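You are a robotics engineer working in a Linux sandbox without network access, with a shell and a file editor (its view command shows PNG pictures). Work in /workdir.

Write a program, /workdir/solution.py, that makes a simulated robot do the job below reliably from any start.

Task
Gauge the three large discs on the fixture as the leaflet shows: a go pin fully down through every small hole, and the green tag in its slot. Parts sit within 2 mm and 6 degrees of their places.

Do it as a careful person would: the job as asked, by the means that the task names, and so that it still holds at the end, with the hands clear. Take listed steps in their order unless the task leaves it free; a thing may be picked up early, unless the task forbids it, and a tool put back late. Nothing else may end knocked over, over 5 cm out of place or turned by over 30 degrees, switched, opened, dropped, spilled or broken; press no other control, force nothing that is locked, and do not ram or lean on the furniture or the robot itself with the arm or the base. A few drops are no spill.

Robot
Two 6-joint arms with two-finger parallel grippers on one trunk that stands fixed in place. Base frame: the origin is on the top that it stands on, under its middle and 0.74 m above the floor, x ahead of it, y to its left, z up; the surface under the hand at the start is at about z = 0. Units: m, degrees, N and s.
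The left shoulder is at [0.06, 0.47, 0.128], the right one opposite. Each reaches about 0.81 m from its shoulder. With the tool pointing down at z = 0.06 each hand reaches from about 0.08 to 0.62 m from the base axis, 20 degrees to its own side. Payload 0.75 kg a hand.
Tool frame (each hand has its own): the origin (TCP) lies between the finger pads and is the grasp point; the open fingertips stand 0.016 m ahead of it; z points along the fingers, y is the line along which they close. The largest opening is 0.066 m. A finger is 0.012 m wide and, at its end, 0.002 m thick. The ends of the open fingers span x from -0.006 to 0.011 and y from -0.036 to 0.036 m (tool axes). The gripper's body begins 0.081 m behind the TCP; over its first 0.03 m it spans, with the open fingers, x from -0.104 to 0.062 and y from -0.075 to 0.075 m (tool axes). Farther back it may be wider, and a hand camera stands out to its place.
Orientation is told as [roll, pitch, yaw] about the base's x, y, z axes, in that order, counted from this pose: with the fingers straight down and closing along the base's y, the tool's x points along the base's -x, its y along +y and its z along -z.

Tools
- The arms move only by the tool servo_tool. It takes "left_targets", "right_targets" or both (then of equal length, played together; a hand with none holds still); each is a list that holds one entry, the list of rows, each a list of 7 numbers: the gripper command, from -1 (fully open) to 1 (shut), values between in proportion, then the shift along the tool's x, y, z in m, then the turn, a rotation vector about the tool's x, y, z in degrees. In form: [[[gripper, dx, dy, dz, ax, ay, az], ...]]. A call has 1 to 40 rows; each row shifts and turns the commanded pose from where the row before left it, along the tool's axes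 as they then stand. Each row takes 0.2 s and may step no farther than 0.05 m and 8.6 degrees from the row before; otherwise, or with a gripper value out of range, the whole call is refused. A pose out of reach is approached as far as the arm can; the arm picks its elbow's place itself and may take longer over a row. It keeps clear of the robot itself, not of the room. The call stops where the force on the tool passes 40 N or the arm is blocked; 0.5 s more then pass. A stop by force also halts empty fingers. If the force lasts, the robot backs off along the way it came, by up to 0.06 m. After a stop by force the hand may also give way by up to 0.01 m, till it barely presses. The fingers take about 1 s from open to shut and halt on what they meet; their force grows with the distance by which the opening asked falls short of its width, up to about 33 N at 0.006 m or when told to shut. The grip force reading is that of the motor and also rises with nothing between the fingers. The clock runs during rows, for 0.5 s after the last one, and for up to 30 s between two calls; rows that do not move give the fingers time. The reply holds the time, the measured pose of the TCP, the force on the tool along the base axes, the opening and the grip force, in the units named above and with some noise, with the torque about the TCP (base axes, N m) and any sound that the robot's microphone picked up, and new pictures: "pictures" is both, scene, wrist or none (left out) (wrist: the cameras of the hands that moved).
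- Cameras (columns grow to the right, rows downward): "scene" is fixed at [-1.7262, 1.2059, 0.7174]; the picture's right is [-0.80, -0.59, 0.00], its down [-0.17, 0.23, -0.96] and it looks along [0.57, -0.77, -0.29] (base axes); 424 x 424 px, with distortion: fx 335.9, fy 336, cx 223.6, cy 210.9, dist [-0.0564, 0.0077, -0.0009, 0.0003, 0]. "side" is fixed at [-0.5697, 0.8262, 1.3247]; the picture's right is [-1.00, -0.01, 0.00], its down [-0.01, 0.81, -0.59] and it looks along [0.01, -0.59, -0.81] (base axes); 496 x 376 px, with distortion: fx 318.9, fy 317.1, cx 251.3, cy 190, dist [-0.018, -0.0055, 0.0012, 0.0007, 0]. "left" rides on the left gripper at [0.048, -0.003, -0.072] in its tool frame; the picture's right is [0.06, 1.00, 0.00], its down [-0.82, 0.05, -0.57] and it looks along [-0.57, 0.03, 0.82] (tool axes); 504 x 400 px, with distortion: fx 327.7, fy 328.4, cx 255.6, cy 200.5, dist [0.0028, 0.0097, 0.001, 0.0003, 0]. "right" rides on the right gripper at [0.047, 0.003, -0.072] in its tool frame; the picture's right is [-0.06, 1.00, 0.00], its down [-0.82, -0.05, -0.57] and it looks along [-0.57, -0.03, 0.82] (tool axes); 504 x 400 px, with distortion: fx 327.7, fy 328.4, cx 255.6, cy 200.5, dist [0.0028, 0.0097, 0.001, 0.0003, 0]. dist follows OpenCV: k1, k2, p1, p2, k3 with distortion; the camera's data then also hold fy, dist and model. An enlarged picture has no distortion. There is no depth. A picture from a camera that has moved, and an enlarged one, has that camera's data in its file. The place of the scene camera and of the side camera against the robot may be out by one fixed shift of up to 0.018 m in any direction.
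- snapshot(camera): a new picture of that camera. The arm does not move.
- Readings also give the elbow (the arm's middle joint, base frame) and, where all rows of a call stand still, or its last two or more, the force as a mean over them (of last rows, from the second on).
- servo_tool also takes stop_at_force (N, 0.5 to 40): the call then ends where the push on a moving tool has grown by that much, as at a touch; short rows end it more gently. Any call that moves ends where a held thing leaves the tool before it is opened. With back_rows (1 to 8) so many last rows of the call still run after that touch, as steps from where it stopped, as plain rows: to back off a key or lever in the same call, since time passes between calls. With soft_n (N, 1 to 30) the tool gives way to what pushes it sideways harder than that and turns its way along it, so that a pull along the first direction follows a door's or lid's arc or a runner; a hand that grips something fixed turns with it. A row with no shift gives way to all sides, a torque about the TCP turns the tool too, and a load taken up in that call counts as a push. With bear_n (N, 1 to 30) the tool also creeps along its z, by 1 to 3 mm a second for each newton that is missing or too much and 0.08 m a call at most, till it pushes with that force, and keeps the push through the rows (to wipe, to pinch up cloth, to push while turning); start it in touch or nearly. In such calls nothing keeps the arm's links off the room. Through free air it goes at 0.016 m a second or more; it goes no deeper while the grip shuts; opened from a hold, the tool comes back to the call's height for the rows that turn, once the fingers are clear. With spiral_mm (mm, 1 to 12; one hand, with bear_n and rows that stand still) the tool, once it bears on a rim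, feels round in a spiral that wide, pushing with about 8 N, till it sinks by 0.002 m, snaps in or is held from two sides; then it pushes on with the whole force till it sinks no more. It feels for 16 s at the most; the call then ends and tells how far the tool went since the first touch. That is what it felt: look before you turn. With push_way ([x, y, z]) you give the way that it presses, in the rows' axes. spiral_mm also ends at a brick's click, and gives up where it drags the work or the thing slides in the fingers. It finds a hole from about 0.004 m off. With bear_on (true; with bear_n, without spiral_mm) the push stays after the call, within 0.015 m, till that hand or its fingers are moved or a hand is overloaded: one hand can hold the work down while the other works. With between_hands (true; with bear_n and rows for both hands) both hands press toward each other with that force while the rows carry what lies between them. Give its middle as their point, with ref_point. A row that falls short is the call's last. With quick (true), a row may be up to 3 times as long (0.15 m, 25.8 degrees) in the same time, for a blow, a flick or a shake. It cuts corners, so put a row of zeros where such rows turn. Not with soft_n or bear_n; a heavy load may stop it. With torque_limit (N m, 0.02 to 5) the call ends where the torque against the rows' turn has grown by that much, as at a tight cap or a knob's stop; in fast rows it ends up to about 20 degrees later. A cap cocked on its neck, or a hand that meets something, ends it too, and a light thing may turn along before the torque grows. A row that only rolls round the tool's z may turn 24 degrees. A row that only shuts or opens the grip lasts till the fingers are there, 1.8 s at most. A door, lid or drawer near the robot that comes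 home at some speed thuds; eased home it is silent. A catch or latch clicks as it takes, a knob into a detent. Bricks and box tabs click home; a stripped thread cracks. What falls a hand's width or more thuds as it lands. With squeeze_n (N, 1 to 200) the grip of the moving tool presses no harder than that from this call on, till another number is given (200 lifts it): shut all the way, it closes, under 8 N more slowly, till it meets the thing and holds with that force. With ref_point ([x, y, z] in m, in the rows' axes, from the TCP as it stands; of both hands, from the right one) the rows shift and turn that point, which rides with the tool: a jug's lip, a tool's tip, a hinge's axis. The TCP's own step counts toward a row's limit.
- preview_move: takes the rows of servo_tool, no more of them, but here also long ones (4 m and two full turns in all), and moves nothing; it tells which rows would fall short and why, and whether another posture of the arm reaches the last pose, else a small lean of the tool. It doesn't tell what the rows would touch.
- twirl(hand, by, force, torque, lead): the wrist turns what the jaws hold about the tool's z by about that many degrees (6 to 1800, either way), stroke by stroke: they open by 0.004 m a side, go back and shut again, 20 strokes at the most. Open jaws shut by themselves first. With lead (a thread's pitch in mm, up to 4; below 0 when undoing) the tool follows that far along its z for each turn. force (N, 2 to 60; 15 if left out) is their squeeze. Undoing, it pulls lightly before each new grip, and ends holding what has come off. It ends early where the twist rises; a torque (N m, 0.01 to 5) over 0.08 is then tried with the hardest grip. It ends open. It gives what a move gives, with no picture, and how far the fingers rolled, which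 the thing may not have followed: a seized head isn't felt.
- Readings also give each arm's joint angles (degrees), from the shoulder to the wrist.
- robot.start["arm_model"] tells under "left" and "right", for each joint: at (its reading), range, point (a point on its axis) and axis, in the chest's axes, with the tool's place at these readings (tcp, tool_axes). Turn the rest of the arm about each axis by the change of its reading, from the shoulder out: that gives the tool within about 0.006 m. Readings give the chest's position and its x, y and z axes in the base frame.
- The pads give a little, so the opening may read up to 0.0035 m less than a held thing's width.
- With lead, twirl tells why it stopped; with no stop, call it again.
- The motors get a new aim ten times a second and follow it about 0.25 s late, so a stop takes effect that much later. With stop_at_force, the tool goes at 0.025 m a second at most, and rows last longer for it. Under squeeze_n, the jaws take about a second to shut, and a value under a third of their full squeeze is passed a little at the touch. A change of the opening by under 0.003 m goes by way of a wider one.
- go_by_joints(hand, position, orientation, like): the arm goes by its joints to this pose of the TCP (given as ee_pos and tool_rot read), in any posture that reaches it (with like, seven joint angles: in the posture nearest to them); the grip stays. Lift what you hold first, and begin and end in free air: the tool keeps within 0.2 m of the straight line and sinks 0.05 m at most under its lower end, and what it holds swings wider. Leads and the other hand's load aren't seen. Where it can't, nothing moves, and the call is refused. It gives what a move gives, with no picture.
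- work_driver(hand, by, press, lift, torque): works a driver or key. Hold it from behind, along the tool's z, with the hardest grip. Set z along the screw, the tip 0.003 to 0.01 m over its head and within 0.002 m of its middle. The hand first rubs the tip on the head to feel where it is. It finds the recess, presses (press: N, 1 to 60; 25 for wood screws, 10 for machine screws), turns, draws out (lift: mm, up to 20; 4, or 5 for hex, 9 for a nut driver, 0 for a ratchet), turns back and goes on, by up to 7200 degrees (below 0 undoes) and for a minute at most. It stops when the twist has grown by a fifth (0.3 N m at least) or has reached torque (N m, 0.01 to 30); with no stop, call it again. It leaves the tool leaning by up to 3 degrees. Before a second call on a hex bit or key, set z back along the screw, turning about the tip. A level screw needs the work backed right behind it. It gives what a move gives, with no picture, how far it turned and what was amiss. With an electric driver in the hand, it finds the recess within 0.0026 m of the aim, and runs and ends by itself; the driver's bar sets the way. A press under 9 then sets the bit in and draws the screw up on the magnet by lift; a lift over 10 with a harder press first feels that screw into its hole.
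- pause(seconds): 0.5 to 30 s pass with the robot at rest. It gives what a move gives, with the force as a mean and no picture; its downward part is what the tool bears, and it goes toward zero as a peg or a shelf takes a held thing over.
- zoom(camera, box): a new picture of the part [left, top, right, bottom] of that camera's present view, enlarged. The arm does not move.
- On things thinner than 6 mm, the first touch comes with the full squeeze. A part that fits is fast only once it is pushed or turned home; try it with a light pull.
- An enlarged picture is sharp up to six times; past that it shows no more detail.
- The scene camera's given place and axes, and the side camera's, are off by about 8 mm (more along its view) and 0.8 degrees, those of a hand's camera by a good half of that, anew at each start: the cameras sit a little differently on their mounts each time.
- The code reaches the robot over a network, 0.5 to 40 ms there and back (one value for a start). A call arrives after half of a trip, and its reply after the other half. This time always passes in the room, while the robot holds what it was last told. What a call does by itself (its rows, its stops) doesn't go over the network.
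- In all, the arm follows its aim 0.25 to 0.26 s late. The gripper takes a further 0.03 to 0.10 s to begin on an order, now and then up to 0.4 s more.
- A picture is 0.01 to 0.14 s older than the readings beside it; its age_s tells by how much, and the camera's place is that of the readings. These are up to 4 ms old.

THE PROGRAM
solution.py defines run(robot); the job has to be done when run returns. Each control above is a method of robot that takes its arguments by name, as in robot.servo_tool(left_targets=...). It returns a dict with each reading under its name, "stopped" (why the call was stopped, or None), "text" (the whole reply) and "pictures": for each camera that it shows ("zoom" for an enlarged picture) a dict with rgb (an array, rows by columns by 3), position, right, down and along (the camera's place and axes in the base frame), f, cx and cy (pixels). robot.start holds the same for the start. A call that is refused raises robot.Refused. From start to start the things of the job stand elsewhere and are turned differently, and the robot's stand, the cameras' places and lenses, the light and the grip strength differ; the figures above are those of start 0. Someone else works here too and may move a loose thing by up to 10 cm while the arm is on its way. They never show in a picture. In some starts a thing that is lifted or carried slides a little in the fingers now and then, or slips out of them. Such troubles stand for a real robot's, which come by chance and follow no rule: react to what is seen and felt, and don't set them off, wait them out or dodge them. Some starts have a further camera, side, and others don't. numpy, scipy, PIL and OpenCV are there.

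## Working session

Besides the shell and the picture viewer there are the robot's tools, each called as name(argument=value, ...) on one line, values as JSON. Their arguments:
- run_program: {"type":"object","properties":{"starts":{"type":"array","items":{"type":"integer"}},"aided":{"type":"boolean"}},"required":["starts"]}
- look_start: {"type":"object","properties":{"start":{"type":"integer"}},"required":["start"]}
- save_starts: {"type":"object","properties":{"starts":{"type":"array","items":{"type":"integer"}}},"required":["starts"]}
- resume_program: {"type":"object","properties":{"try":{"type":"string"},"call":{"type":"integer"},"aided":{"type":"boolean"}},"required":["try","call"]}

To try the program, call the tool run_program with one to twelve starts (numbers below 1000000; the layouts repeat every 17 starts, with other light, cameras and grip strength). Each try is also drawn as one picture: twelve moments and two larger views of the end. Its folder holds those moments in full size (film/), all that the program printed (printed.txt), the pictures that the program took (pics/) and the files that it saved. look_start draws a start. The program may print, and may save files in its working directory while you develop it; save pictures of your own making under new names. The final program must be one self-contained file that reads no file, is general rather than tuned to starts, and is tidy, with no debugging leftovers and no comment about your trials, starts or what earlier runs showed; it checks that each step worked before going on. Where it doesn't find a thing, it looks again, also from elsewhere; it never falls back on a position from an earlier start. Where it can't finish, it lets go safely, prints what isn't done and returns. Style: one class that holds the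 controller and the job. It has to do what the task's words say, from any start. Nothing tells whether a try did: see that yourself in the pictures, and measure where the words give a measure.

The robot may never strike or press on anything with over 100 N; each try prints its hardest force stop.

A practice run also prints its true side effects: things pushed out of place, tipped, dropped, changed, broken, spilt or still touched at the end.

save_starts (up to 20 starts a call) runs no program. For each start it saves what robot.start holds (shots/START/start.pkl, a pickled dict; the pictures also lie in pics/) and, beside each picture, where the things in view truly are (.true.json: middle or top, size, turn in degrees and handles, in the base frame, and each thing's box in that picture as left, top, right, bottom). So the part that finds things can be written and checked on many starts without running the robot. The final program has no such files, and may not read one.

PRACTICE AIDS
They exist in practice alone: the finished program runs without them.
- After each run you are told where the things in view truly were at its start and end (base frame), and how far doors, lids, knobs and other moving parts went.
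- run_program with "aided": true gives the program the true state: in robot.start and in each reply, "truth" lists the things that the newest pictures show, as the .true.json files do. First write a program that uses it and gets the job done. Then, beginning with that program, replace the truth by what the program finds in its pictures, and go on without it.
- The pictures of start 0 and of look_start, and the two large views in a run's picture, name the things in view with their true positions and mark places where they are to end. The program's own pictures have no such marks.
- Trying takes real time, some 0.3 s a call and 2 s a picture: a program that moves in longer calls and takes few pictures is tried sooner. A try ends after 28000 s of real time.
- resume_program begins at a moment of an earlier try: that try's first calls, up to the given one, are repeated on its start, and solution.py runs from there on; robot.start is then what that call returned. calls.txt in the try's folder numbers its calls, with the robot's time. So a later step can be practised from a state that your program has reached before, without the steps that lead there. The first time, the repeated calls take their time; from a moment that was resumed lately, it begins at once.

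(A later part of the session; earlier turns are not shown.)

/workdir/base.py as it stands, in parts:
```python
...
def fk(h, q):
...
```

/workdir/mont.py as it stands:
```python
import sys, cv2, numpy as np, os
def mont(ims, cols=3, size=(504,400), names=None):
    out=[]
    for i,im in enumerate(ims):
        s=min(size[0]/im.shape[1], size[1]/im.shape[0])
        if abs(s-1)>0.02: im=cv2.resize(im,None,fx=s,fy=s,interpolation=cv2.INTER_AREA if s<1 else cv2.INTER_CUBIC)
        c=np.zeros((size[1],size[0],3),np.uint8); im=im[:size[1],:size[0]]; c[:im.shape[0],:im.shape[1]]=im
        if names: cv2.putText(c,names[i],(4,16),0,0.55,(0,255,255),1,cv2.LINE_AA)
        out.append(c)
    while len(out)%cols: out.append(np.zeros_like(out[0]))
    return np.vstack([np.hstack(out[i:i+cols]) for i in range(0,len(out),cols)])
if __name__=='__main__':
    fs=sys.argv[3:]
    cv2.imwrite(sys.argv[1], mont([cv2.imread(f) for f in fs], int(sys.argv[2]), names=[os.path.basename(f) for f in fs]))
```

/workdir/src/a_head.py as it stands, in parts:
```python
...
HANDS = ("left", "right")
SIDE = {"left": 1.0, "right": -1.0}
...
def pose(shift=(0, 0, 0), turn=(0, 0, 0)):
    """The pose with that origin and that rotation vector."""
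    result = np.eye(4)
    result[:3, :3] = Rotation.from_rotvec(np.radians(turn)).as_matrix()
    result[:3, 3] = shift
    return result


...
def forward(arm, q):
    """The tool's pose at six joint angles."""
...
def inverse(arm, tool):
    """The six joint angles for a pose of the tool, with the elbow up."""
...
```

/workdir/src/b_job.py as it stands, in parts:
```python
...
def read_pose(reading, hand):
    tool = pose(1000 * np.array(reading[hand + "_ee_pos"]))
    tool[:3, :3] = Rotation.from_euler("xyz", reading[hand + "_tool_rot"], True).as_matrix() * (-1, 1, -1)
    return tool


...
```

```bash
cd /workdir; for s in 0 2; do echo "--- $s"; grep -E "=====|PLAN|LOWERED|FAILED|LOST|STOPPED|SOUND|  disc " runs/008_start$s/notes.txt | cut -c1-150; done; echo; grep "shift \[ 0.  0. 25" runs/008_start2/notes.txt | cut -c1-120; head -20 runs/008_start16/notes.txt | cut -c1-200; tail -32 runs/008_start4/notes.txt | head -14 | cut -c1-200
```

```text
--- 0
[13 p6]   disc 1.0 [40.18 40.1  23.87  0.05  0.08 38.01]
[13 p6]   disc 1.0 [-35.    40.03  23.87  -0.06  -0.01  81.94]
[13 p6]   disc 0.99 [-35.04 -40.13  23.91   0.19   0.03  25.01]
[13 p6] ===== disc
[13 p6] PLAN disc lean 5.0 heading -53.0 q [ 49.93 -11.66 142.66   0.44  44.09  -3.37] strain 0.01
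[15 p7]   disc 0.98 [40.17 40.05 23.72  0.21  0.17 37.76]
[38 p18]   LOWERED 0.75 [ 0.01 -0.51  0.75  0.11 -0.35 -0.33]
[44 p22]   disc 0.91 [  0.03 110.08  32.32  -0.27  -0.29  -0.25]
[45 p22] ===== pin
[45 p22] PLAN pin lean 10.0 heading 4.21 q [ 52.91 -32.15 156.14  -9.84  49.79  54.66] strain 0.12
[93 p40]   LOWERED -0.77 [ 1.01 -0.5  -0.77 -0.57 -0.38  0.34]
[99 p44] ===== pin
[99 p44] PLAN pin lean 15.0 heading -4.97 q [ 45.16 -32.09 156.96 -15.89  46.49  60.23] strain 0.12
[129 p56]   LOWERED -0.26 [ 0.41  0.11 -0.26  0.13  0.25 -0.36]
[135 p60] ===== pin
[135 p60] PLAN pin lean 15.0 heading -14.9 q [ 33.47 -28.11 154.6  -16.01  44.55  58.93] strain 0.07
[170 p74]   LOWERED 0.41 [ 0.72 -1.41  0.41 -0.74 -0.08  0.06]
[177 p78] ===== disc
[177 p78] PLAN disc lean 5.0 heading -20.28 q [ 69.16 -21.72 151.45  -5.18  47.04  52.3 ] strain 0.04
[179 p79]   disc 1.0 [-34.89  39.94  23.73   0.08   0.11  81.79]
[201 p90]   LOWERED 0.97 [-0.05 -0.46  0.97  0.12 -0.12 -0.24]
[207 p94]   disc 0.94 [ 0.   30.14 32.35 -0.28 -0.12 -0.12]
[208 p94] ===== pin
[208 p94] PLAN pin lean 15.0 heading 14.78 q [ 55.5  -27.55 154.24 -14.41  42.74  50.42] strain 0.07
[231 p106]   LOWERED -0.07 [ 0.89 -0.29 -0.07 -0.3   0.28 -0.27]
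[237 p110] ===== pin
[237 p110] PLAN pin lean 15.0 heading 65.23 q [ 26.66 -25.81 153.09  14.03  41.74 -48.16] strain 0.05
[284 p128]   LOWERED 0.47 [ 1.67  0.08  0.47  0.01 -0.21  0.38]
[290 p132] ===== pin
[290 p132] PLAN pin lean 15.0 heading 15.37 q [ 30.11 -24.36 152.09  -6.15  37.9   19.12] strain 0.05
[323 p148]   LOWERED -0.18 [ 0.66 -1.04 -0.18 -0.14  0.4   0.05]
[330 p152] ===== disc
[330 p152] PLAN disc lean 15.0 heading -66.52 q [ 78.46 -14.38 146.72  -5.61  33.29  16.24] strain 0.04
[332 p153]   disc 0.97 [-34.94 -40.16  23.85   0.28   0.    25.24]
[369 p170]   LOWERED 0.63 [-0.02 -0.29  0.63 -0.38 -0.17 -0.35]
[375 p174]   disc 0.93 [  0.03 -49.99  32.09  -0.23  -0.28  -0.01]
[376 p174] ===== pin
[376 p174] PLAN pin lean 15.0 heading 45.06 q [ 47.76 -22.24 150.54  -1.17  36.72   3.54] strain 0.05
[400 p186]   LOWERED 15.92 [ 4.7  -1.35 15.92 -0.51 -1.72  0.14]
[424 p198]   LOWERED 21.57 [ 3.48 -0.89 21.57 -0.52 -0.95  0.02]
[443 p206]   LOWERED 21.73 [ 1.2  -0.34 21.73 -0.49  0.13 -0.42]
[480 p218]   LOWERED 21.59 [ 2.7  -1.22 21.59 -0.34 -0.71  0.05]
[487 p222] ===== pin
[487 p222] PLAN pin lean 15.0 heading 35.4 q [ 39.29 -20.7  149.36  -1.7   36.38   5.12] strain 0.04
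[520 p236]   LOWERED 16.57 [ 6.07 -2.33 16.57 -1.03 -1.42  0.09]
[549 p248]   LOWERED 17.32 [ 4.28 -2.33 17.32 -0.72 -0.66  0.2 ]
[570 p256]   LOWERED 16.89 [ 6.44 -3.65 16.89 -0.98 -1.52 -0.23]
[581 p262]   LOWERED 17.66 [ 5.77 -2.86 17.66 -0.89 -1.24 -0.05]
[588 p266] ===== pin
[588 p266] PLAN pin lean 15.0 heading 25.46 q [ 31.65 -18.19 147.32  -2.72  35.98   8.18] strain 0.04
[614 p278]   LOWERED 17.39 [ 4.38 -3.06 17.39 -1.08 -0.61  0.38]
[631 p288]   LOWERED 17.48 [ 6.15 -3.73 17.48 -1.19 -1.15 -0.14]
[645 p296]   LOWERED 18.08 [ 4.69 -3.02 18.08 -0.69 -1.08 -0.13]
[663 p304]   LOWERED 18.39 [ 5.11 -3.2  18.39 -1.06 -1.43 -0.09]
[671 p308] ===== tag
[671 p308] PLAN tag lean 30.0 heading -101.31 q [ 42.46 -12.15 144.4   42.48  39.32 -90.42] strain 0.02
[702 p322]   LOWERED 11.56 [-0.27 -1.26 11.56 -0.42 -0.6  -0.13]
[725 p332]   LOWERED 2.34 [-0.08 -2.3   2.34 -0.88 -0.29 -0.15]
--- 2
[13 p6]   disc 0.9 [40.12 40.06 23.82  0.02  0.19 38.1 ]
[13 p6]   disc 1.0 [-34.99  40.02  23.85  -0.04   0.02  82.05]
[13 p6]   disc 0.87 [-35.01 -40.09  23.86   0.26   0.02  25.08]
[13 p6] ===== disc
[13 p6] PLAN disc lean 5.0 heading -22.16 q [ 24.93  -2.06 132.09  -0.15  45.1    2.88] strain 0.01
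[15 p7]   disc 0.99 [40.14 40.01 23.63  0.14  0.25 37.99]
[45 p20]   LOWERED -1.07 [ 0.52 -1.16 -1.07 -0.37 -0.43  0.19]
[51 p24]   disc 0.88 [  0.03 110.02  32.18  -0.15  -0.33   0.23]
[52 p24] ===== pin
[52 p24] PLAN pin lean 25.0 heading -261.36 q [ 36.46 -27.92 157.38  33.05  43.25 -85.15] strain 0.11
[83 p38]   LOWERED -0.19 [ 1.32  1.41 -0.19 -0.03 -0.44  0.35]
[89 p42] ===== pin
[89 p42] PLAN pin lean 25.0 heading 10.93 q [ 69.07 -24.56 155.18 -33.48  40.59  82.23] strain 0.07
[115 p54]   LOWERED 0.1 [ 0.36 -0.4   0.1   0.02  0.33  0.16]
[121 p58] ===== pin
[121 p58] PLAN pin lean 20.0 heading -268.92 q [ 50.85 -22.08 151.71  21.63  36.82 -56.09] strain 0.05
[165 p74]   LOWERED -0.12 [ 0.89 -0.17 -0.12 -0.02 -0.55  0.01]
[172 p78] ===== disc
[172 p78] PLAN disc lean 5.0 heading 1.92 q [ 37.19 -11.9  142.91  -4.42  45.15  42.13] strain 0.01
[174 p79]   disc 0.98 [-34.89  39.93  23.69  -0.02   0.12  82.  ]
[211 p92]   LOWERED 1.02 [ 0.45 -0.07  1.02 -0.31 -0.32  0.09]
[217 p96]   disc 0.88 [-0.01 30.17 32.32 -0.15 -0.11  0.04]
[218 p96] ===== pin
[218 p96] PLAN pin lean 15.0 heading 41.2 q [ 42.07 -21.19 149.74  -0.38  36.45   1.14] strain 0.04
[251 p110]   LOWERED -0.45 [ 0.96 -0.85 -0.45 -0.43 -0.32  0.06]
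[257 p114] ===== pin
[257 p114] PLAN pin lean 15.0 heading 51.06 q [ 54.62 -19.37 148.29  -1.56  36.11   4.7 ] strain 0.04
[310 p132]   LOWERED -0.24 [ 1.3  -1.15 -0.24 -0.27 -0.27  0.28]
[316 p136] ===== pin
[316 p136] PLAN pin lean 15.0 heading 51.09 q [ 45.73 -15.74 145.19   2.38  35.63  -7.12] strain 0.03
[355 p150]   LOWERED 0.45 [ 2.16 -1.4   0.45 -0.62 -0.73 -0.08]
[362 p154] ===== disc
[362 p154] PLAN disc lean 15.0 heading -34.72 q [ 48.22  -6.43 138.61  -6.39  33.63  18.37] strain 0.03
[364 p155]   disc 0.96 [-34.87 -40.09  23.83   0.37   0.06  25.09]
[393 p168]   LOWERED 0.46 [ 0.12 -0.64  0.46  0.03 -0.46  0.02]
[399 p172]   disc 0.85 [  0.   -49.95  32.14  -0.22  -0.34   0.19]
[400 p172] ===== pin
[400 p172] PLAN pin lean 15.0 heading 60.61 q [ 65.46 -15.68 145.14  -2.15  35.61   6.43] strain 0.03
[428 p184]   LOWERED -0.12 [ 1.36 -0.03 -0.12  0.09  0.67  0.15]
[434 p188] ===== pin
[434 p188] PLAN pin lean 15.0 heading 60.83 q [ 56.4  -13.4  143.04   1.98  35.43  -5.9 ] strain 0.03
[463 p200]   LOWERED -0.29 [ 1.15 -0.41 -0.29  0.11  0.09  0.12]
[469 p204] ===== pin
[469 p204] PLAN pin lean 15.0 heading 50.94 q [ 50.56 -10.59 140.27   0.17  35.32  -0.51] strain 0.03
[508 p218]   LOWERED 0.04 [ 1.01 -0.8   0.04 -0.05 -0.08  0.3 ]
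[515 p222] ===== tag
[515 p222] PLAN tag lean 35.0 heading -79.38 q [  14.97   -1.46  135.05   50.76   41.91 -102.03] strain 0.01
[557 p238]   LOWERED 2.22 [ 1.18 -2.07  2.22 -0.13 -0.06  0.25]

[27 p12]     shift [ 0.  0. 25.] went [-6.96  3.17 15.65] [ 0.84  1.62 -0.23] F [0.5, 0.0, -7.8]
[65 p30]     shift [ 0.  0. 25.] went [-3.91 -3.55 21.35] [-0.8   0.74 -0.13] F [1.1, 0.7, -6.6]
[101 p48]     shift [ 0.  0. 25.] went [-2.69 -4.57 19.91] [-1.12  0.45  0.12] F [0.5, 0.8, -6.4]
[135 p64]     shift [ 0.  0. 25.] went [-2.91 -5.88 19.01] [-0.98  0.52 -0.3 ] F [0.5, 0.9, -6.4]
[185 p84]     shift [ 0.  0. 25.] went [-6.47  4.23 18.3 ] [ 0.9   1.32 -0.15] F [-0.1, -0.9, -7.3]
[231 p102]     shift [ 0.  0. 25.] went [-4.3  -4.94 19.48] [-0.9   0.51 -0.08] F [0.8, 0.2, -6.3]
[270 p120]     shift [ 0.  0. 25.] went [-3.54 -8.18 19.09] [-1.    0.45 -0.2 ] F [-0.8, -0.3, -5.7]
[329 p142]     shift [ 0.  0. 25.] went [-5.52 -6.23 17.66] [-0.97  0.91 -0.17] F [0.7, 0.5, -6.5]
[375 p160]     shift [ 0.  0. 25.] went [-6.85  6.42 16.67] [1.26 1.22 0.06] F [-0.1, -0.2, -7.6]
[415 p178]     shift [ 0.  0. 25.] went [-2.11 -7.53 18.21] [-1.3   0.43 -0.31] F [-0.2, 0.4, -6.1]
[449 p194]     shift [ 0.  0. 25.] went [-3.47 -7.16 19.11] [-1.09  0.59  0.02] F [-0.4, 0.7, -6.3]
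[482 p210]     shift [ 0.  0. 25.] went [-5.83 -7.54 17.97] [-1.13  0.93  0.12] F [0.3, 0.6, -6.8]
[528 p228]     shift [ 0.  0. 25.] went [-8.16  1.77 17.71] [ 0.07  1.4  -0.18] F [-0.4, 0.2, -8.0]
[6 p3]   see right rack 552 0.88 innov [-6.08 -4.91 -5.99 -1.25  2.09 -0.48] sd [0.44 0.37 0.13] at [  81.46 -269.     62.43]
[9 p4]   see left fixture 636 0.99 innov [-2.44  8.65 -3.53  2.32  0.73  0.19] sd [0.32 0.47 0.11] at [114.39 -15.79   5.25]
[11 p5]   see left stand 552 0.88 innov [-0.96  8.47  0.13  2.16  0.23  0.54] sd [0.46 0.37 0.13] at [ 55.18 282.49  24.31]
[13 p6]   see left stand 600 0.95 innov [-4.36 -1.19  0.64  0.79  0.28  0.12] sd [0.16 0.13 0.09] at [ 55.74 283.94  22.98]
[13 p6]   disc 1.0 [40.09 40.02 23.86  0.02  0.13 37.95]
[13 p6]   disc 1.0 [-35.08  40.01  23.88  -0.08  -0.05  81.95]
[13 p6]   disc 0.98 [-35.06 -40.12  23.85   0.19  -0.16  24.96]
[13 p6] ===== disc
[13 p6] PLAN disc lean 0.0 heading -129.07 q [ 83.32 -31.46 157.71   0.14  53.69 -45.83] strain 0.37
[15 p7]   see left stand 739 0.93 innov [ 0.32 -0.87  0.32  0.08 -0.12  0.03] sd [0.06 0.13 0.07] at [ 55.7 284.   22.9]
[15 p7]   disc 1.0 [39.95 40.01 23.62  0.09 -0.14 37.97]
[17 p7] Traceback (most recent call last):
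  File "solution.py", line 964, in run
    experiment(job)
    ~~~~~~~~~~^^^^^
  File "solution.py", line 997, in experiment
    put(left, self.parts[k], upright(xy, NEST_TOP), 8.4, (0.7, 1.5, 0.6))
    ~~~^^^^^^^^^^^^^^^^^^^^^^^^^^^^^^^^^^^^^^^^^^^^^^^^^^^^^^^^^^^^^^^^^^
  File "solution.py", line 980, in put
    self.pick(arm, part, seat)
    self.hover(arm, seat, depth + 4, within)
    ~~~~~~~~~~^^^^^^^^^^^^^^^^^^^^^^^^^^^^^^
  File "solution.py", line 794, in hover
    self.settle(arm, raised(self.place_of(self.fixture) @ seat @ inv(part.pose), gap), within,
    ~~~~~~~~~~~^^^^^^^^^^^^^^^^^^^^^^^^^^^^^^^^^^^^^^^^^^^^^^^^^^^^^^^^^^^^^^^^^^^^^^^^^^^^^^^
                part.pose[:3, 3], 10)
                ^^^^^^^^^^^^^^^^^^^^^
  File "solution.py", line 888, in spied
    return after(self, lambda: old(self, *a, **k), *a, **k)
  File "solution.py", line 931, in _
    n = DEV.n; e0 = carry(self.tool(arm), point) - carry(goal, point); r = go(); t = self.tool(arm)
                                                                           ~~^^
  File "solution.py", line 888, in <lambda>
    return after(self, lambda: old(self, *a, **k), *a, **k)
```

```bash
cd /workdir && cat > lag.py <<'EOF'
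exec(open('src/a_head.py').read()); exec(open('src/b_job.py').read())
import pickle, sys
np.set_printoptions(suppress=True, linewidth=220, precision=2)
A={h:SimpleNamespace(name=h,shoulder=np.array([60,SIDE[h]*470,128.])) for h in HANDS}
def calls(run,h):
    L=pickle.load(open(f'runs/{run}/log.pkl','rb'))['log']; out=[]; prev=L[0]
    for n,r in enumerate(L):
        if n and r['call'][0]=='servo_tool':
            k=r['call'][1]
            if h+'_targets' in k:
                P=[r['aims'][h]]
                for row in k[h+'_targets'][0][::-1]: P.append(P[-1]@inv(pose(np.array(row[1:4])*1000,row[4:])))
                out.append(SimpleNamespace(n=n,Q=np.array([inverse(A[h],p) for p in P[::-1]]),q0=inverse(A[h],read_pose(prev,h)),q1=inverse(A[h],read_pose(r,h)),what='/'.join(s for s in r['stack'] if s in('pick','settle','shift','lower','travel','move','set_fingers','hover')),F=r[h+'_force'],r=r))
            prev=r
    return out
if __name__=='__main__':
    for run in sys.argv[1:]:
        for h in HANDS:
            C=calls(run,h); print(run,h)
            for w in sorted({c.what for c in C}):
                for sg in (1,-1):
                    S=[c for c in C if c.what==w and (np.sign(forward(A[h],c.Q[-1])[2,3]-forward(A[h],c.Q[0])[2,3])==sg if 'shift' in w else sg==1)]
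                    if len(S)>3 and ('shift' in w or 'settle' in w): E=np.array([c.Q[-1]-c.q1 for c in S]); print(f'{w:22}',sg,len(S),'cmd',np.mean([c.Q[-1]-c.Q[0] for c in S],0),'lag',E.mean(0),E.std(0))
EOF
python3 lag.py 008_start0 008_start2 008_start4; grep -A14 "^\[39[0-9] " runs/008_start0/notes.txt | cut -c1-190 | head -24
```

```text
008_start0 left
hover/settle           1 29 cmd [-0.02  0.15  0.31  0.09 -0.49 -0.12] lag [ 0.16  0.24  0.29  0.23 -0.08 -0.24] [0.08 0.25 0.29 0.17 0.21 0.22]
lower/shift            -1 14 cmd [-0.    0.45  0.66  0.12 -1.1  -0.19] lag [ 0.12  0.74  0.53  0.34 -0.42 -0.22] [0.04 0.34 0.2  0.17 0.32 0.14]
pick/settle            1 4 cmd [-0.01  0.23  0.02  0.14  0.05 -0.26] lag [ 0.23  0.65  0.11 -0.25  0.32  0.08] [0.21 0.24 0.04 0.73 0.2  0.83]
pick/shift             1 8 cmd [-0.   -5.05 -4.43 -1.36  8.94  1.91] lag [ 0.08 -0.04 -0.91 -0.12  0.52  0.21] [0.21 0.2  0.17 0.58 0.26 0.66]
shift                  1 5 cmd [-0.   -2.15 -3.6  -0.51  5.69  0.89] lag [ 0.11 -1.06 -0.38  0.21  0.    0.05] [0.04 0.36 0.29 0.13 0.25 0.16]
008_start0 right
hover/settle           1 143 cmd [-0.05  0.07  0.36  0.36 -0.7  -0.34] lag [ 0.21  0.15  0.27  0.8   0.17 -0.47] [0.1  0.34 0.29 0.23 0.28 0.26]
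lower/shift            -1 42 cmd [-0.    0.74  0.72  0.38 -1.42 -0.44] lag [ 0.11  0.58  0.59  0.94 -0.31 -0.58] [0.1  0.57 0.31 0.22 0.29 0.34]
pick/settle            1 20 cmd [-0.01  0.09 -0.04 -0.    0.03 -0.02] lag [ 0.24  0.37  0.2   0.36  0.28 -0.17] [0.16 0.13 0.1  0.21 0.16 0.24]
pick/shift             1 18 cmd [-0.   -4.73 -5.24  0.72  9.83 -1.24] lag [ 0.09 -0.15 -0.68  0.58  0.35 -0.32] [0.21 0.21 0.18 0.23 0.29 0.35]
shift                  1 21 cmd [ 0.   -2.86 -2.99 -1.65  5.7   1.95] lag [ 0.05 -1.13 -0.61  0.85  0.16 -0.24] [0.08 0.37 0.21 0.16 0.2  0.21]
008_start2 left
hover/settle           1 37 cmd [-0.02  0.18  0.07  0.09 -0.25 -0.12] lag [ 0.1   0.37  0.28  0.07  0.06 -0.11] [0.1  0.18 0.28 0.16 0.25 0.18]
lower/shift            -1 12 cmd [ 0.    0.51  0.6   0.1  -1.1  -0.15] lag [ 0.02  0.86  0.49  0.25 -0.34 -0.24] [0.04 0.31 0.26 0.17 0.32 0.09]
pick/settle            1 9 cmd [ 0.04  0.09  0.01 -0.3   0.12  0.19] lag [ 0.2   0.49  0.21 -0.85  0.42  0.58] [0.11 0.2  0.14 0.43 0.34 0.58]
pick/shift             1 8 cmd [-0.   -4.73 -3.88 -0.67  8.    1.  ] lag [ 0.16 -0.3  -0.93 -0.67  0.52  0.58] [0.09 0.3  0.13 0.42 0.19 0.59]
shift                  1 4 cmd [ 0.   -2.61 -3.48 -0.42  6.01  0.66] lag [-0.   -1.06 -0.85  0.19  0.41 -0.08] [0.05 0.18 0.04 0.18 0.15 0.21]
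008_start2 right
hover/settle           1 82 cmd [ 0.02  0.13  0.16  0.02 -0.39 -0.01] lag [ 0.1  -0.01  0.49  0.23 -0.19 -0.28] [0.11 0.26 0.31 0.13 0.24 0.19]
lower/shift            -1 29 cmd [ 0.    0.5   0.82  0.08 -1.31 -0.15] lag [ 0.03  0.29  0.66  0.39 -0.4  -0.39] [0.05 0.24 0.19 0.16 0.16 0.19]
pick/settle            1 22 cmd [-0.    0.17 -0.08 -0.03  0.06  0.04] lag [-0.06  0.4   0.22  0.11  0.31 -0.27] [0.17 0.18 0.13 0.36 0.21 0.37]
pick/shift             1 18 cmd [-0.   -4.95 -4.83 -0.51  9.43  0.77] lag [-0.07 -0.25 -0.59  0.18  0.32 -0.18] [0.25 0.2  0.18 0.28 0.12 0.42]
shift                  1 9 cmd [-0.   -2.25 -4.18 -0.37  6.4   0.7 ] lag [ 0.   -1.44 -0.34  0.25 -0.09  0.03] [0.04 0.16 0.28 0.13 0.29 0.17]
008_start4 left
hover/settle           1 13 cmd [ 0.06  0.24  0.32  0.18 -0.46 -0.15] lag [ 0.3   0.52  0.34  0.12  0.66 -0.13] [0.21 0.53 0.42 0.21 0.46 0.24]
lower/shift            -1 4 cmd [-0.    0.57  0.41  0.06 -0.98 -0.11] lag [ 0.14  1.12  0.68  0.06 -0.59  0.04] [0.03 0.49 0.16 0.08 0.36 0.1 ]
pick/settle            1 11 cmd [ 0.03  0.24  0.11 -0.09 -0.08 -0.07] lag [ 0.31  1.7   0.82 -0.69 -0.23  0.1 ] [0.23 0.98 0.55 0.31 0.52 0.37]
pick/shift             1 4 cmd [-0.   -5.21 -4.42 -0.25  9.63  0.46] lag [ 0.41  1.05 -0.11 -0.83  0.15 -0.02] [0.27 1.2  0.64 0.29 0.16 0.3 ]
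008_start4 right
hover/settle           1 42 cmd [ 0.    0.12  0.11  0.09 -0.19 -0.11] lag [ 0.13 -0.14  0.43  0.45 -0.18 -0.27] [0.09 0.2  0.3  0.17 0.27 0.2 ]
lower/shift            -1 14 cmd [ 0.    0.47  0.86  0.12 -1.32 -0.16] lag [ 0.09  0.23  0.6   0.57 -0.39 -0.34] [0.05 0.18 0.32 0.18 0.27 0.2 ]
pick/settle            1 10 cmd [ 0.04  0.05  0.02  0.1  -0.01 -0.13] lag [ 0.08  0.39  0.24  0.09  0.16 -0.28] [0.15 0.19 0.14 0.65 0.2  0.65]
pick/shift             1 6 cmd [ 0.   -6.73 -4.07  1.41  7.6  -2.62] lag [-0.14 -0.44 -0.66  0.45  0.1  -0.25] [0.26 0.13 0.14 0.72 0.2  0.99]
shift                  1 7 cmd [-0.   -1.4  -3.48 -0.37  4.85  0.51] lag [ 0.08 -1.2  -0.39  0.41 -0.03 -0.05] [0.04 0.43 0.38 0.1  0.32 0.15]
[391 p182]   held pin True 47 1.0 moved [-0.02 -0.24 -0.07 -0.07 -2.31 -0.01] foot [11.28  0.13 43.3 ] axis [-12.68  -0.11 -55.88] w 10.4
[394 p184]   held pin True 41 0.87 moved [ 0.25  0.01 -0.44  0.13 -0.21 -0.03] foot [11.4   0.06 42.9 ] axis [-12.48   0.02 -55.93] w 10.4
[394 p184]   see right fixture 476 0.91 innov [ 3.95  1.24  0.13  0.27  0.36 -0.2 ] sd [0.04 0.13 0.06] at [210.27 -58.56   0.17]
[396 p184]   settle True 2 from [-5.01 -6.73 18.63] to [ 0.14  0.35 -0.36] [ 0.05  0.01 -0.07] trim [ 0.3   0.1   0.31  0.68  0.02 -0.38]
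[398 p186]   held pin True 44 0.94 moved [ 0.25  0.02 -0.32 -0.02 -0.25  0.01] foot [11.5   0.09 42.62] axis [-12.23  -0.01 -55.98] w 10.4
[398 p186]   see right fixture 438 0.9 innov [ 0.38 -0.09  0.22 -0.13  0.01 -0.  ] sd [0.03 0.11 0.06] at [210.27 -58.55   0.17]
[398 p186]   settle True 0 from [ 0.08 -0.13 -0.4 ] to [ 0.08 -0.13 -0.4 ] [ 0.3   0.1  -0.05] trim [ 0.3   0.1   0.31  0.68  0.02 -0.38]
[399 p186]     shift [ 0.  0. -9.] went [ 0.72  0.75 -4.4 ] [ 0.36 -0.28  0.23] F [-0.7, 0.0, 13.3]
[400 p186]     shift [ 0.   0.  -7.4] went [ 0.54  4.08 -1.28] [ 1.06 -0.32 -0.05] F [0.1, 0.8, 17.8]
[400 p186]   LOWERED 15.92 [ 4.7  -1.35 15.92 -0.51 -1.72  0.14]
[402 p188]   see right fixture 429 0.91 innov [ 0.25 -0.28 -0.61 -0.19  0.05 -0.02] sd [0.03 0.11 0.05] at [210.2  -58.56   0.16]
[402 p188]   AT [ 4.27 -1.52 16.43 -0.37 -1.71  0.19]
[403 p188]     shift [ 0.  0. 25.] went [ -7.29 -10.72   1.39] [-3.27  1.37  0.57] F [0.3, 2.0, -6.3]
[405 p190]   held pin True 35 0.76 moved [ 0.02  0.18 -3.19  0.65  0.99 -0.23] foot [12.12 -0.16 39.26] axis [-13.2    0.68 -55.76] w 10.4
[405 p190]   see right fixture 442 0.79 innov [ 0.1   0.27  0.46  0.12 -0.06  0.07] sd [0.04 0.12 0.05] at [210.36 -58.54   0.17]
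[408 p190]   settle True 3 from [-5.95 -7.67 -1.45] to [-0.12  0.45 -0.78] [-0.03 -0.01  0.04] trim [ 0.26  0.09  0.23  0.78  0.1  -0.47]
[410 p192]   held pin True 21 0.51 moved [ 0.05 -0.04 -0.89  0.37 -3.47 -0.14] foot [10.25 -0.43 38.9 ] axis [ -9.8    1.07 -56.45] w 10.4
[410 p192]   see right fixture 373 0.77 innov [ 0.31  0.04 -0.39  0.    0.06  0.02] sd [0.03 0.12 0.06] at [210.41 -58.54   0.18]
[412 p192]   settle True 2 from [0.34 1.73 0.3 ] to [-0.3  -0.12 -0.16] [ 0.02  0.04 -0.06] trim [ 0.29  0.05  0.14  0.82  0.09 -0.29]
[414 p194]   held pin True 22 0.59 moved [ 0.66  0.07 -1.02 -0.13 -0.76  0.24] foot [10.5  -0.25 37.98] axis [ -9.05   0.91 -56.57] w 10.4
[414 p194]   see right fixture 401 0.79 innov [-0.08  0.01 -0.35 -0.04 -0.09  0.09] sd [0.03 0.12 0.06] at [210.43 -58.55   0.18]
[415 p194]   settle True 1 from [-0.54 -0.44  1.04] to [-0.44  0.16  0.14] [ 0.24 -0.06 -0.11] trim [ 0.25  0.2  -0.07  0.8   0.34 -0.39]
```

```bash
cd /workdir && python3 show.py 008_start0 4 1 178 180 181 182 185 186 -188 -190; grep -E "^\[3(7[6-9]|8[0-9]) " runs/008_start0/notes.txt | cut -c1-190; grep -B32 Traceback runs/008_start4/notes.txt | cut -c1-190
```

```text
[376 p174] ===== pin
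[376 p174] PLAN pin lean 15.0 heading 45.06 q [ 47.76 -22.24 150.54  -1.17  36.72   3.54] strain 0.05
[378 p175]   see right rack 185 0.89 innov [-7.22 -1.71  1.53 -0.37 -0.17 -1.24] sd [0.19 0.3  0.16] at [ 223.78 -353.09   55.25]
[379 p175]   settle True 0 from [-0.8  -1.09  1.59] to [-0.8  -1.09  1.59] [ 0.14 -0.2  -0.16] trim [ 0.25  0.1  -0.03  0.6   0.24 -0.17]
[380 p176]   see right rack 211 0.9 innov [-1.37 -0.32  0.92  0.06  0.06 -0.08] sd [0.12 0.2  0.15] at [ 223.85 -353.1    55.28]
[382 p177]   see right rack 151 0.9 innov [-1.15 -0.68  0.99  0.11  0.08  0.17] sd [0.1  0.19 0.23] at [ 223.97 -353.05   55.33]
[383 p177]   settle True 1 from [-0.   -0.63  1.68] to [1.07 0.27 0.99] [ 0.15 -0.33 -0.  ] trim [ 0.29  0.21  0.01  0.76  0.35 -0.21]
[385 p179]   see right rack 228 0.87 innov [-0.23  0.25 -0.04  0.02  0.22 -0.08] sd [0.08 0.15 0.19] at [ 223.97 -353.08   55.32]
[386 p179]   fingers 0 10.4 32.7
[387 p180]   see right rack 118 0.86 innov [-0.05 -0.06  0.11 -0.29 -0.27  0.03] sd [0.1  0.2  0.24] at [ 223.96 -353.07   55.32]
[388 p180]     shift [ 0.  0. 25.] went [-4.73 -4.89 20.67] [-0.86  0.69  0.05] F [0.9, 0.0, -6.1]
[389 p180]     shift [ 0.  0. 50.] went [-3.11 -0.67 51.86] [-0.09  0.04 -0.01] F [1.2, 0.0, -5.7]
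[212 p92]   settle True 4 from [ 1.44 -0.2   0.18] to [-0.52  0.18 -0.79] [-0.02 -0.18  0.12] trim [ 0.06  0.11  0.21  0.57  0.05 -0.39]
[214 p94]   held pin True 71 0.82 moved [ 0.07 -0.18 -0.11 -0.43 -0.02  0.35] foot [22.2  -0.12 39.09] axis [-32.41   0.13 -47.25] w 10.5
[214 p94]   see right fixture 231 0.69 innov [-0.51 -0.51 -0.23 -0.05 -0.01  0.05] sd [0.05 0.17 0.14] at [312.26  41.71  -0.29]
[214 p94]   settle True 0 from [-0.18  0.32 -0.27] to [-0.18  0.32 -0.27] [0.13 0.4  0.06] trim [ 0.06  0.11  0.21  0.57  0.05 -0.39]
[215 p94]     shift [ 0.  0. -9.] went [ 0.24  0.06 -5.74] [-0.    0.01 -0.09] F [1.2, 1.7, 3.5]
[216 p94]     shift [ 0.    0.   -8.74] went [ -0.64  -0.01 -10.22] [-0.09  0.11  0.08] F [0.5, 0.8, 3.4]
[217 p94]     shift [ 0.    0.   -8.76] went [-0.08  0.6  -6.11] [ 0.29 -0.11  0.06] F [-0.6, -3.2, 7.1]
[217 p94]   LOWERED -0.35 [ 1.14  0.29 -0.35  0.28 -0.44  0.11]
[219 p96]   see right fixture 157 0.8 innov [-0.76 -0.59 -0.33 -0.14  0.37 -0.14] sd [0.07 0.19 0.18] at [311.84  41.54  -0.35]
[219 p96]   AT [ 1.13 -0.42  0.4   0.42 -0.21  0.26]
[220 p96]   fingers 20 19.5 0.1
[221 p96]     shift [ 0.  0. 40.] went [-2.69 -4.43  9.99] [-2.24  1.16  0.07] F [1.5, 1.3, -6.4]
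[223 p98]   see right fixture 257 0.72 innov [-0.07 -0.15  0.07 -0.38 -0.4  -0.58] sd [0.06 0.16 0.16] at [310.91  41.42  -0.49]
[224 p98] ===== disc
[224 p98] PLAN disc lean 0.0 heading -2.45 q [ 44.32 -21.15 150.86   0.03  50.23  41.85] strain 0.04
[226 p99]   see left stand 531 0.94 innov [-3.09 -0.62 -0.13  0.1  -0.02  1.3 ] sd [0.08 0.12 0.08] at [216.12 303.11  -4.13]
[226 p99]   disc 1.0 [-34.96  39.93  23.85  -0.04   0.04  81.79]
[228 p99]   settle True 1 from [-1.94  2.19 -1.54] to [-0.7   0.01 -0.84] [-0.18 -0.07 -0.15] trim [ 0.19  0.56  0.22 -0.25  0.45  0.35]
[229 p100]   see left stand 429 0.92 innov [-0.49  0.14  0.14  0.18  0.06  0.39] sd [0.04 0.08 0.06] at [216.14 303.06  -4.08]
[231 p101]   see left stand 402 0.94 innov [-0.21  0.15 -0.17  0.01 -0.04  0.03] sd [0.05 0.08 0.05] at [216.06 303.05  -4.06]
[237 p101]   settle False 6 from [-1.22  1.17  6.43] to [ 2.87 -3.95  3.35] [-1.15 -0.61  0.87] trim [ 0.42  2.66  1.4  -0.93 -0.52 -0.23]
[239 p103]   see left stand 474 0.79 innov [-0.13  0.08  0.25  0.16  0.16  0.18] sd [0.04 0.06 0.05] at [216.02 303.02  -4.04]
[240 p103]   fingers 0 42.8 32.6
[241 p104]   see left stand 265 0.82 innov [-0.25  1.43 -0.22 -0.11  0.05  0.48] sd [0.05 0.08 0.06] at [215.77 302.92  -3.91]
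[242 p104]     shift [ 0.  0. 25.] went [-5.65  4.95 19.41] [0.83 0.64 0.51] F [0.7, 0.1, -7.5]
[243 p104]     shift [ 0.  0. 50.] went [-0.62  2.65 49.8 ] [ 0.17 -0.26  0.68] F [-0.2, -1.6, -6.6]
[245 p106]   held disc True 266 0.93 moved [ 0.46 -0.32 -0.98  0.76  0.12  2.94] foot [ 5.22 -0.06 15.5 ] axis [ -0.26   0.1  -57.3 ] w 42.8
[248 p108]   held disc True 272 0.95 moved [ 0.1  -0.04 -0.08 -0.55 -0.03 -0.01] foot [ 5.31 -0.02 15.42] axis [ -0.23  -0.45 -57.3 ] w 42.8
[248 p108]   see left fixture 408 0.99 innov [ 0.17 -0.4  -0.03 -0.14  0.22 -0.1 ] sd [0.06 0.16 0.08] at [310.75  41.48  -0.47]
[258 p108]   settle False 10 from [10.28  3.56 23.8 ] to [-3.73  1.9  -1.94] [ 0.43  0.42 -0.07] trim [ 0.12  0.22 -0.12  0.06  0.5  -0.23]
[260 p110]   held disc True 268 0.95 moved [  0.71   0.37  -3.15   4.56 -14.28   0.4 ] foot [ 4.1  -0.25 12.71] axis [ 13.88   4.11 -55.44] w 42.8
[260 p110]   see left fixture 355 0.99 innov [ 0.1  -0.21 -0.33 -0.01  0.17 -0.14] sd [0.2  0.19 0.07] at [310.71  41.54  -0.47]
[260 p110] Traceback (most recent call last):
```

View /workdir/my/a.png

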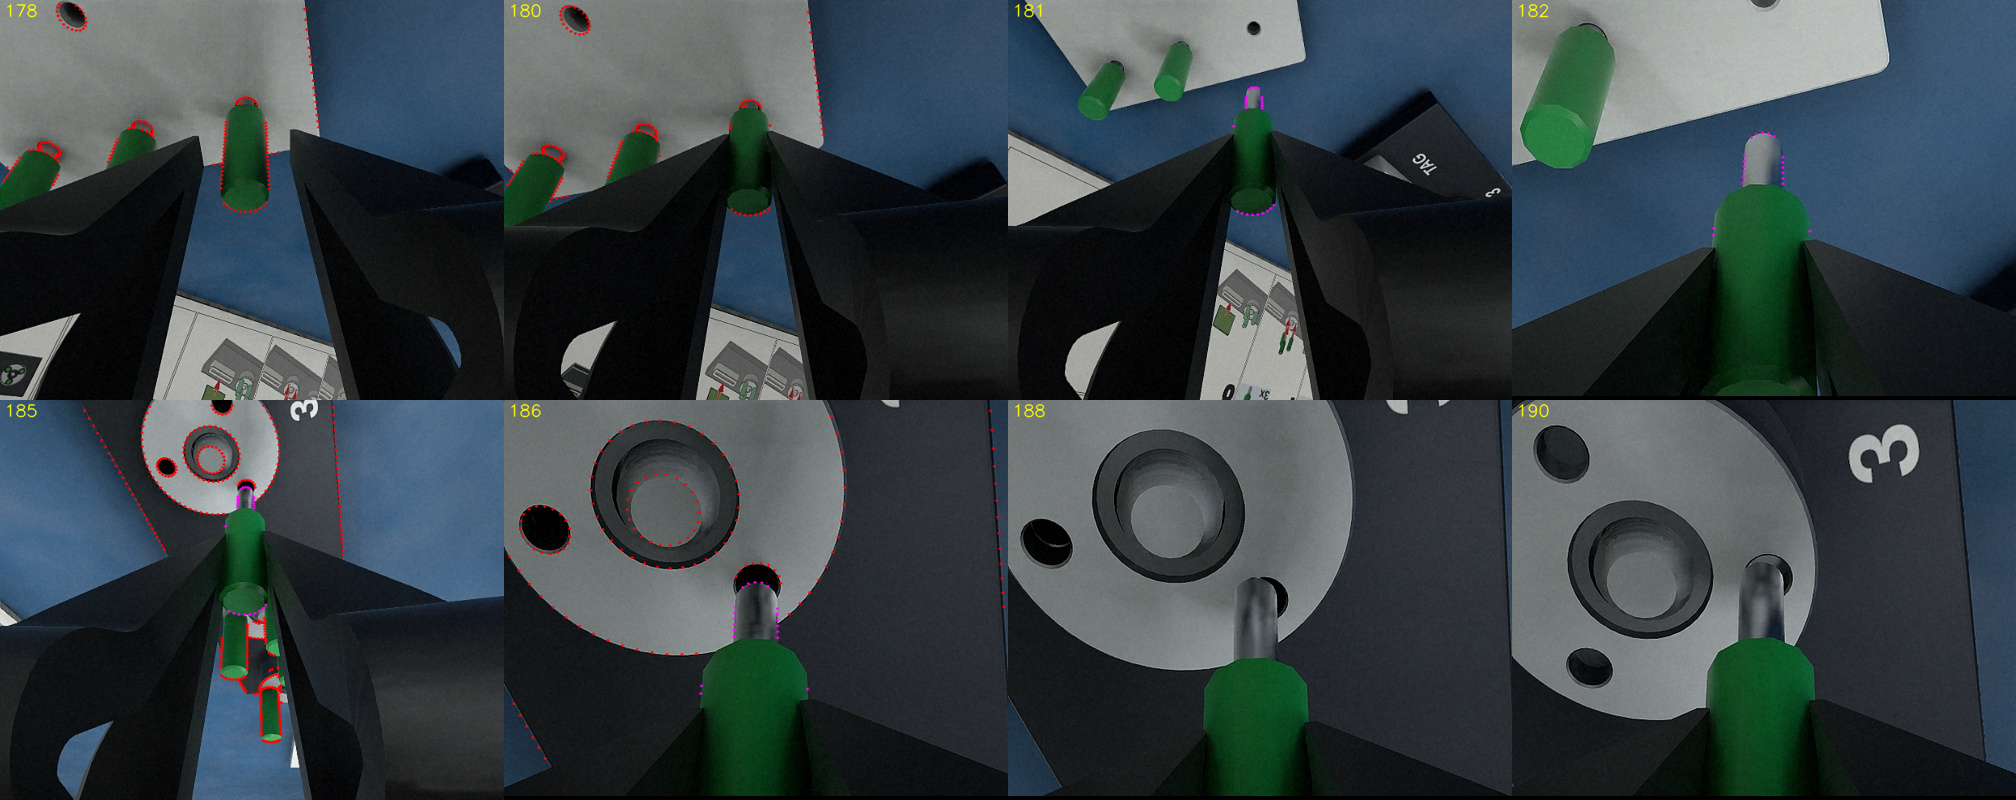

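```bash
cd /workdir && cat > t7.py <<'EOF'
from lag import *
from base import fk
def tau(c,h): return -fk(h,c.q1)[2].T@np.r_[c.r[h+'_force'],c.r[h+'_ft_torque']]
if __name__=='__main__':
  h='right'; C=calls('008_start0',h)
  for c in C:
    if 376<c.n<428: print(c.n,f'{c.what:14}',c.r['time'],len(c.Q)-1,'cmd',(c.Q[-1]-c.Q[0])[[0,1,2,4]],'went',(c.q1-c.q0)[[0,1,2,4]],'lag',(c.Q[-1]-c.q1)[[0,1,2,4]],'tau',tau(c,h)[[0,1,2,4]])
EOF
python3 t7.py
```

```text
377 pick/travel/move 402.3 7 cmd [ 26.65   5.19  13.57 -33.6 ] went [ 26.37   5.11  13.08 -33.19] lag [-0.07  0.38  0.1  -0.1 ] tau [ 0.01  0.71  0.97 -0.22]
379 pick/move      403.6 3 cmd [ 1.14  2.66  6.28 -8.58] went [ 0.66  2.51  6.42 -8.77] lag [ 0.42  0.53 -0.04  0.09] tau [0.25 0.69 1.24 0.08]
381 pick/move      405.1 4 cmd [-0.16  4.73  3.99 -8.77] went [ 0.22  4.74  3.74 -8.07] lag [ 0.04  0.52  0.21 -0.62] tau [0.08 0.73 1.35 0.13]
383 pick/settle    407.2 7 cmd [-0.01 -0.14  0.02  0.12] went [-0.29  0.13  0.2  -0.87] lag [0.32 0.25 0.02 0.37] tau [0.17 0.54 0.37 0.19]
386 pick/set_fingers 408.5 2 cmd [0. 0. 0. 0.] went [ 0.04  0.14 -0.02  0.09] lag [0.27 0.11 0.04 0.28] tau [0.29 0.38 0.14 0.05]
388 pick/shift     410.1 5 cmd [-0.   -4.03 -3.02  7.05] went [ 0.04 -3.78 -2.36  7.24] lag [ 0.23 -0.14 -0.62  0.09] tau [ 0.08 -0.96 -1.32  0.14]
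389 pick/shift     411.3 3 cmd [-0.01 -5.38 -7.15 12.53] went [ 0.46 -5.79 -7.22 13.13] lag [-0.25  0.27 -0.56 -0.51] tau [ 0.14 -0.93 -1.38  0.17]
392 travel/move    413.9 10 cmd [ 19.9   37.63 -31.09  -3.84] went [ 19.67  37.84 -32.04  -3.81] lag [-0.01  0.06  0.39 -0.55] tau [ 0.42  1.08  0.93 -0.08]
395 hover/settle   416.1 7 cmd [-0.38  2.61  0.42 -3.  ] went [-0.7   2.55  0.44 -3.43] lag [ 0.3   0.11  0.37 -0.12] tau [0.15 1.2  1.26 0.58]
396 hover/settle   418.1 7 cmd [ 0.02 -0.11  0.35 -0.39] went [ 0.02 -0.07  0.42 -0.58] lag [0.3  0.07 0.3  0.08] tau [0.1  1.52 1.24 0.41]
399 lower/shift    420.0 5 cmd [ 0.    0.82  0.83 -1.65] went [-0.    0.27  0.65 -1.34] lag [ 0.3   0.62  0.49 -0.23] tau [-0.28  4.87  3.52  0.05]
400 lower/shift    421.3 4 cmd [-0.    0.72  0.66 -1.37] went [ 0.1   0.08  0.36 -1.54] lag [ 0.2   1.26  0.78 -0.07] tau [-0.12  6.83  5.35  0.56]
403 shift          422.6 2 cmd [ 0.   -2.28 -2.33  4.6 ] went [ 0.34  0.01 -0.83  4.39] lag [-0.14 -1.03 -0.72  0.15] tau [-0.14 -2.08 -0.91  0.47]
406 hover/settle   424.9 7 cmd [-0.3   0.91  1.38 -2.81] went [-0.77 -0.33  0.51 -2.82] lag [0.34 0.2  0.15 0.16] tau [0.11 1.19 0.98 0.34]
407 hover/settle   426.8 7 cmd [ 0.05  0.07 -0.1   0.1 ] went [ 0.19  0.19 -0.22  0.27] lag [ 0.2   0.08  0.27 -0.01] tau [0.32 1.34 1.22 0.48]
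408 hover/settle   428.7 7 cmd [-0.07 -0.03  0.04 -0.06] went [-0.09  0.04  0.07 -0.22] lag [0.22 0.01 0.24 0.16] tau [0.53 1.18 1.01 0.42]
411 hover/settle   431.1 7 cmd [ 0.2   1.98 -3.02  4.4 ] went [ 0.12  1.97 -2.93  4.51] lag [0.3  0.03 0.15 0.05] tau [0.43 1.25 0.49 0.07]
412 hover/settle   433.1 7 cmd [ 0.04 -0.09 -0.04 -0.02] went [ 0.07 -0.13  0.03 -0.09] lag [0.28 0.07 0.08 0.13] tau [ 0.31  0.58 -0.15 -0.11]
415 hover/settle   435.3 7 cmd [ 0.21  0.69 -0.81  0.89] went [ 0.25  0.52 -0.6   0.61] lag [ 0.24  0.24 -0.13  0.41] tau [-0.08  1.44  1.52  0.43]
418 hover/settle   437.6 7 cmd [ 0.03  0.96 -1.39  1.76] went [ 0.08  1.09 -1.67  1.99] lag [0.19 0.12 0.14 0.18] tau [0.39 1.4  1.16 0.38]
419 hover/settle   439.6 7 cmd [-0.04 -0.05  0.17 -0.11] went [-0.12 -0.09  0.13  0.03] lag [0.26 0.15 0.18 0.03] tau [0.35 1.84 1.62 0.51]
422 hover/settle   441.9 7 cmd [ 0.02 -0.1   0.34 -0.76] went [ 0.13 -0.16  0.29 -1.03] lag [0.15 0.21 0.23 0.3 ] tau [0.23 2.46 1.38 0.14]
423 hover/settle   443.8 7 cmd [-0.06  0.05  0.06  0.17] went [-0.06  0.    0.04  0.16] lag [0.15 0.26 0.25 0.32] tau [0.42 3.02 2.93 0.64]
424 lower/shift    445.3 5 cmd [ 0.   0.8  0.8 -1.6] went [ 0.12 -0.02  0.35 -1.26] lag [ 0.03  1.07  0.7  -0.02] tau [0.1  6.54 6.   0.94]
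427 shift          446.6 2 cmd [-0.01 -2.12 -2.35  4.46] went [ 0.04 -0.06 -0.68  3.9 ] lag [-0.01 -0.99 -0.96  0.55] tau [ 0.1  -2.02 -1.54  0.06]
```

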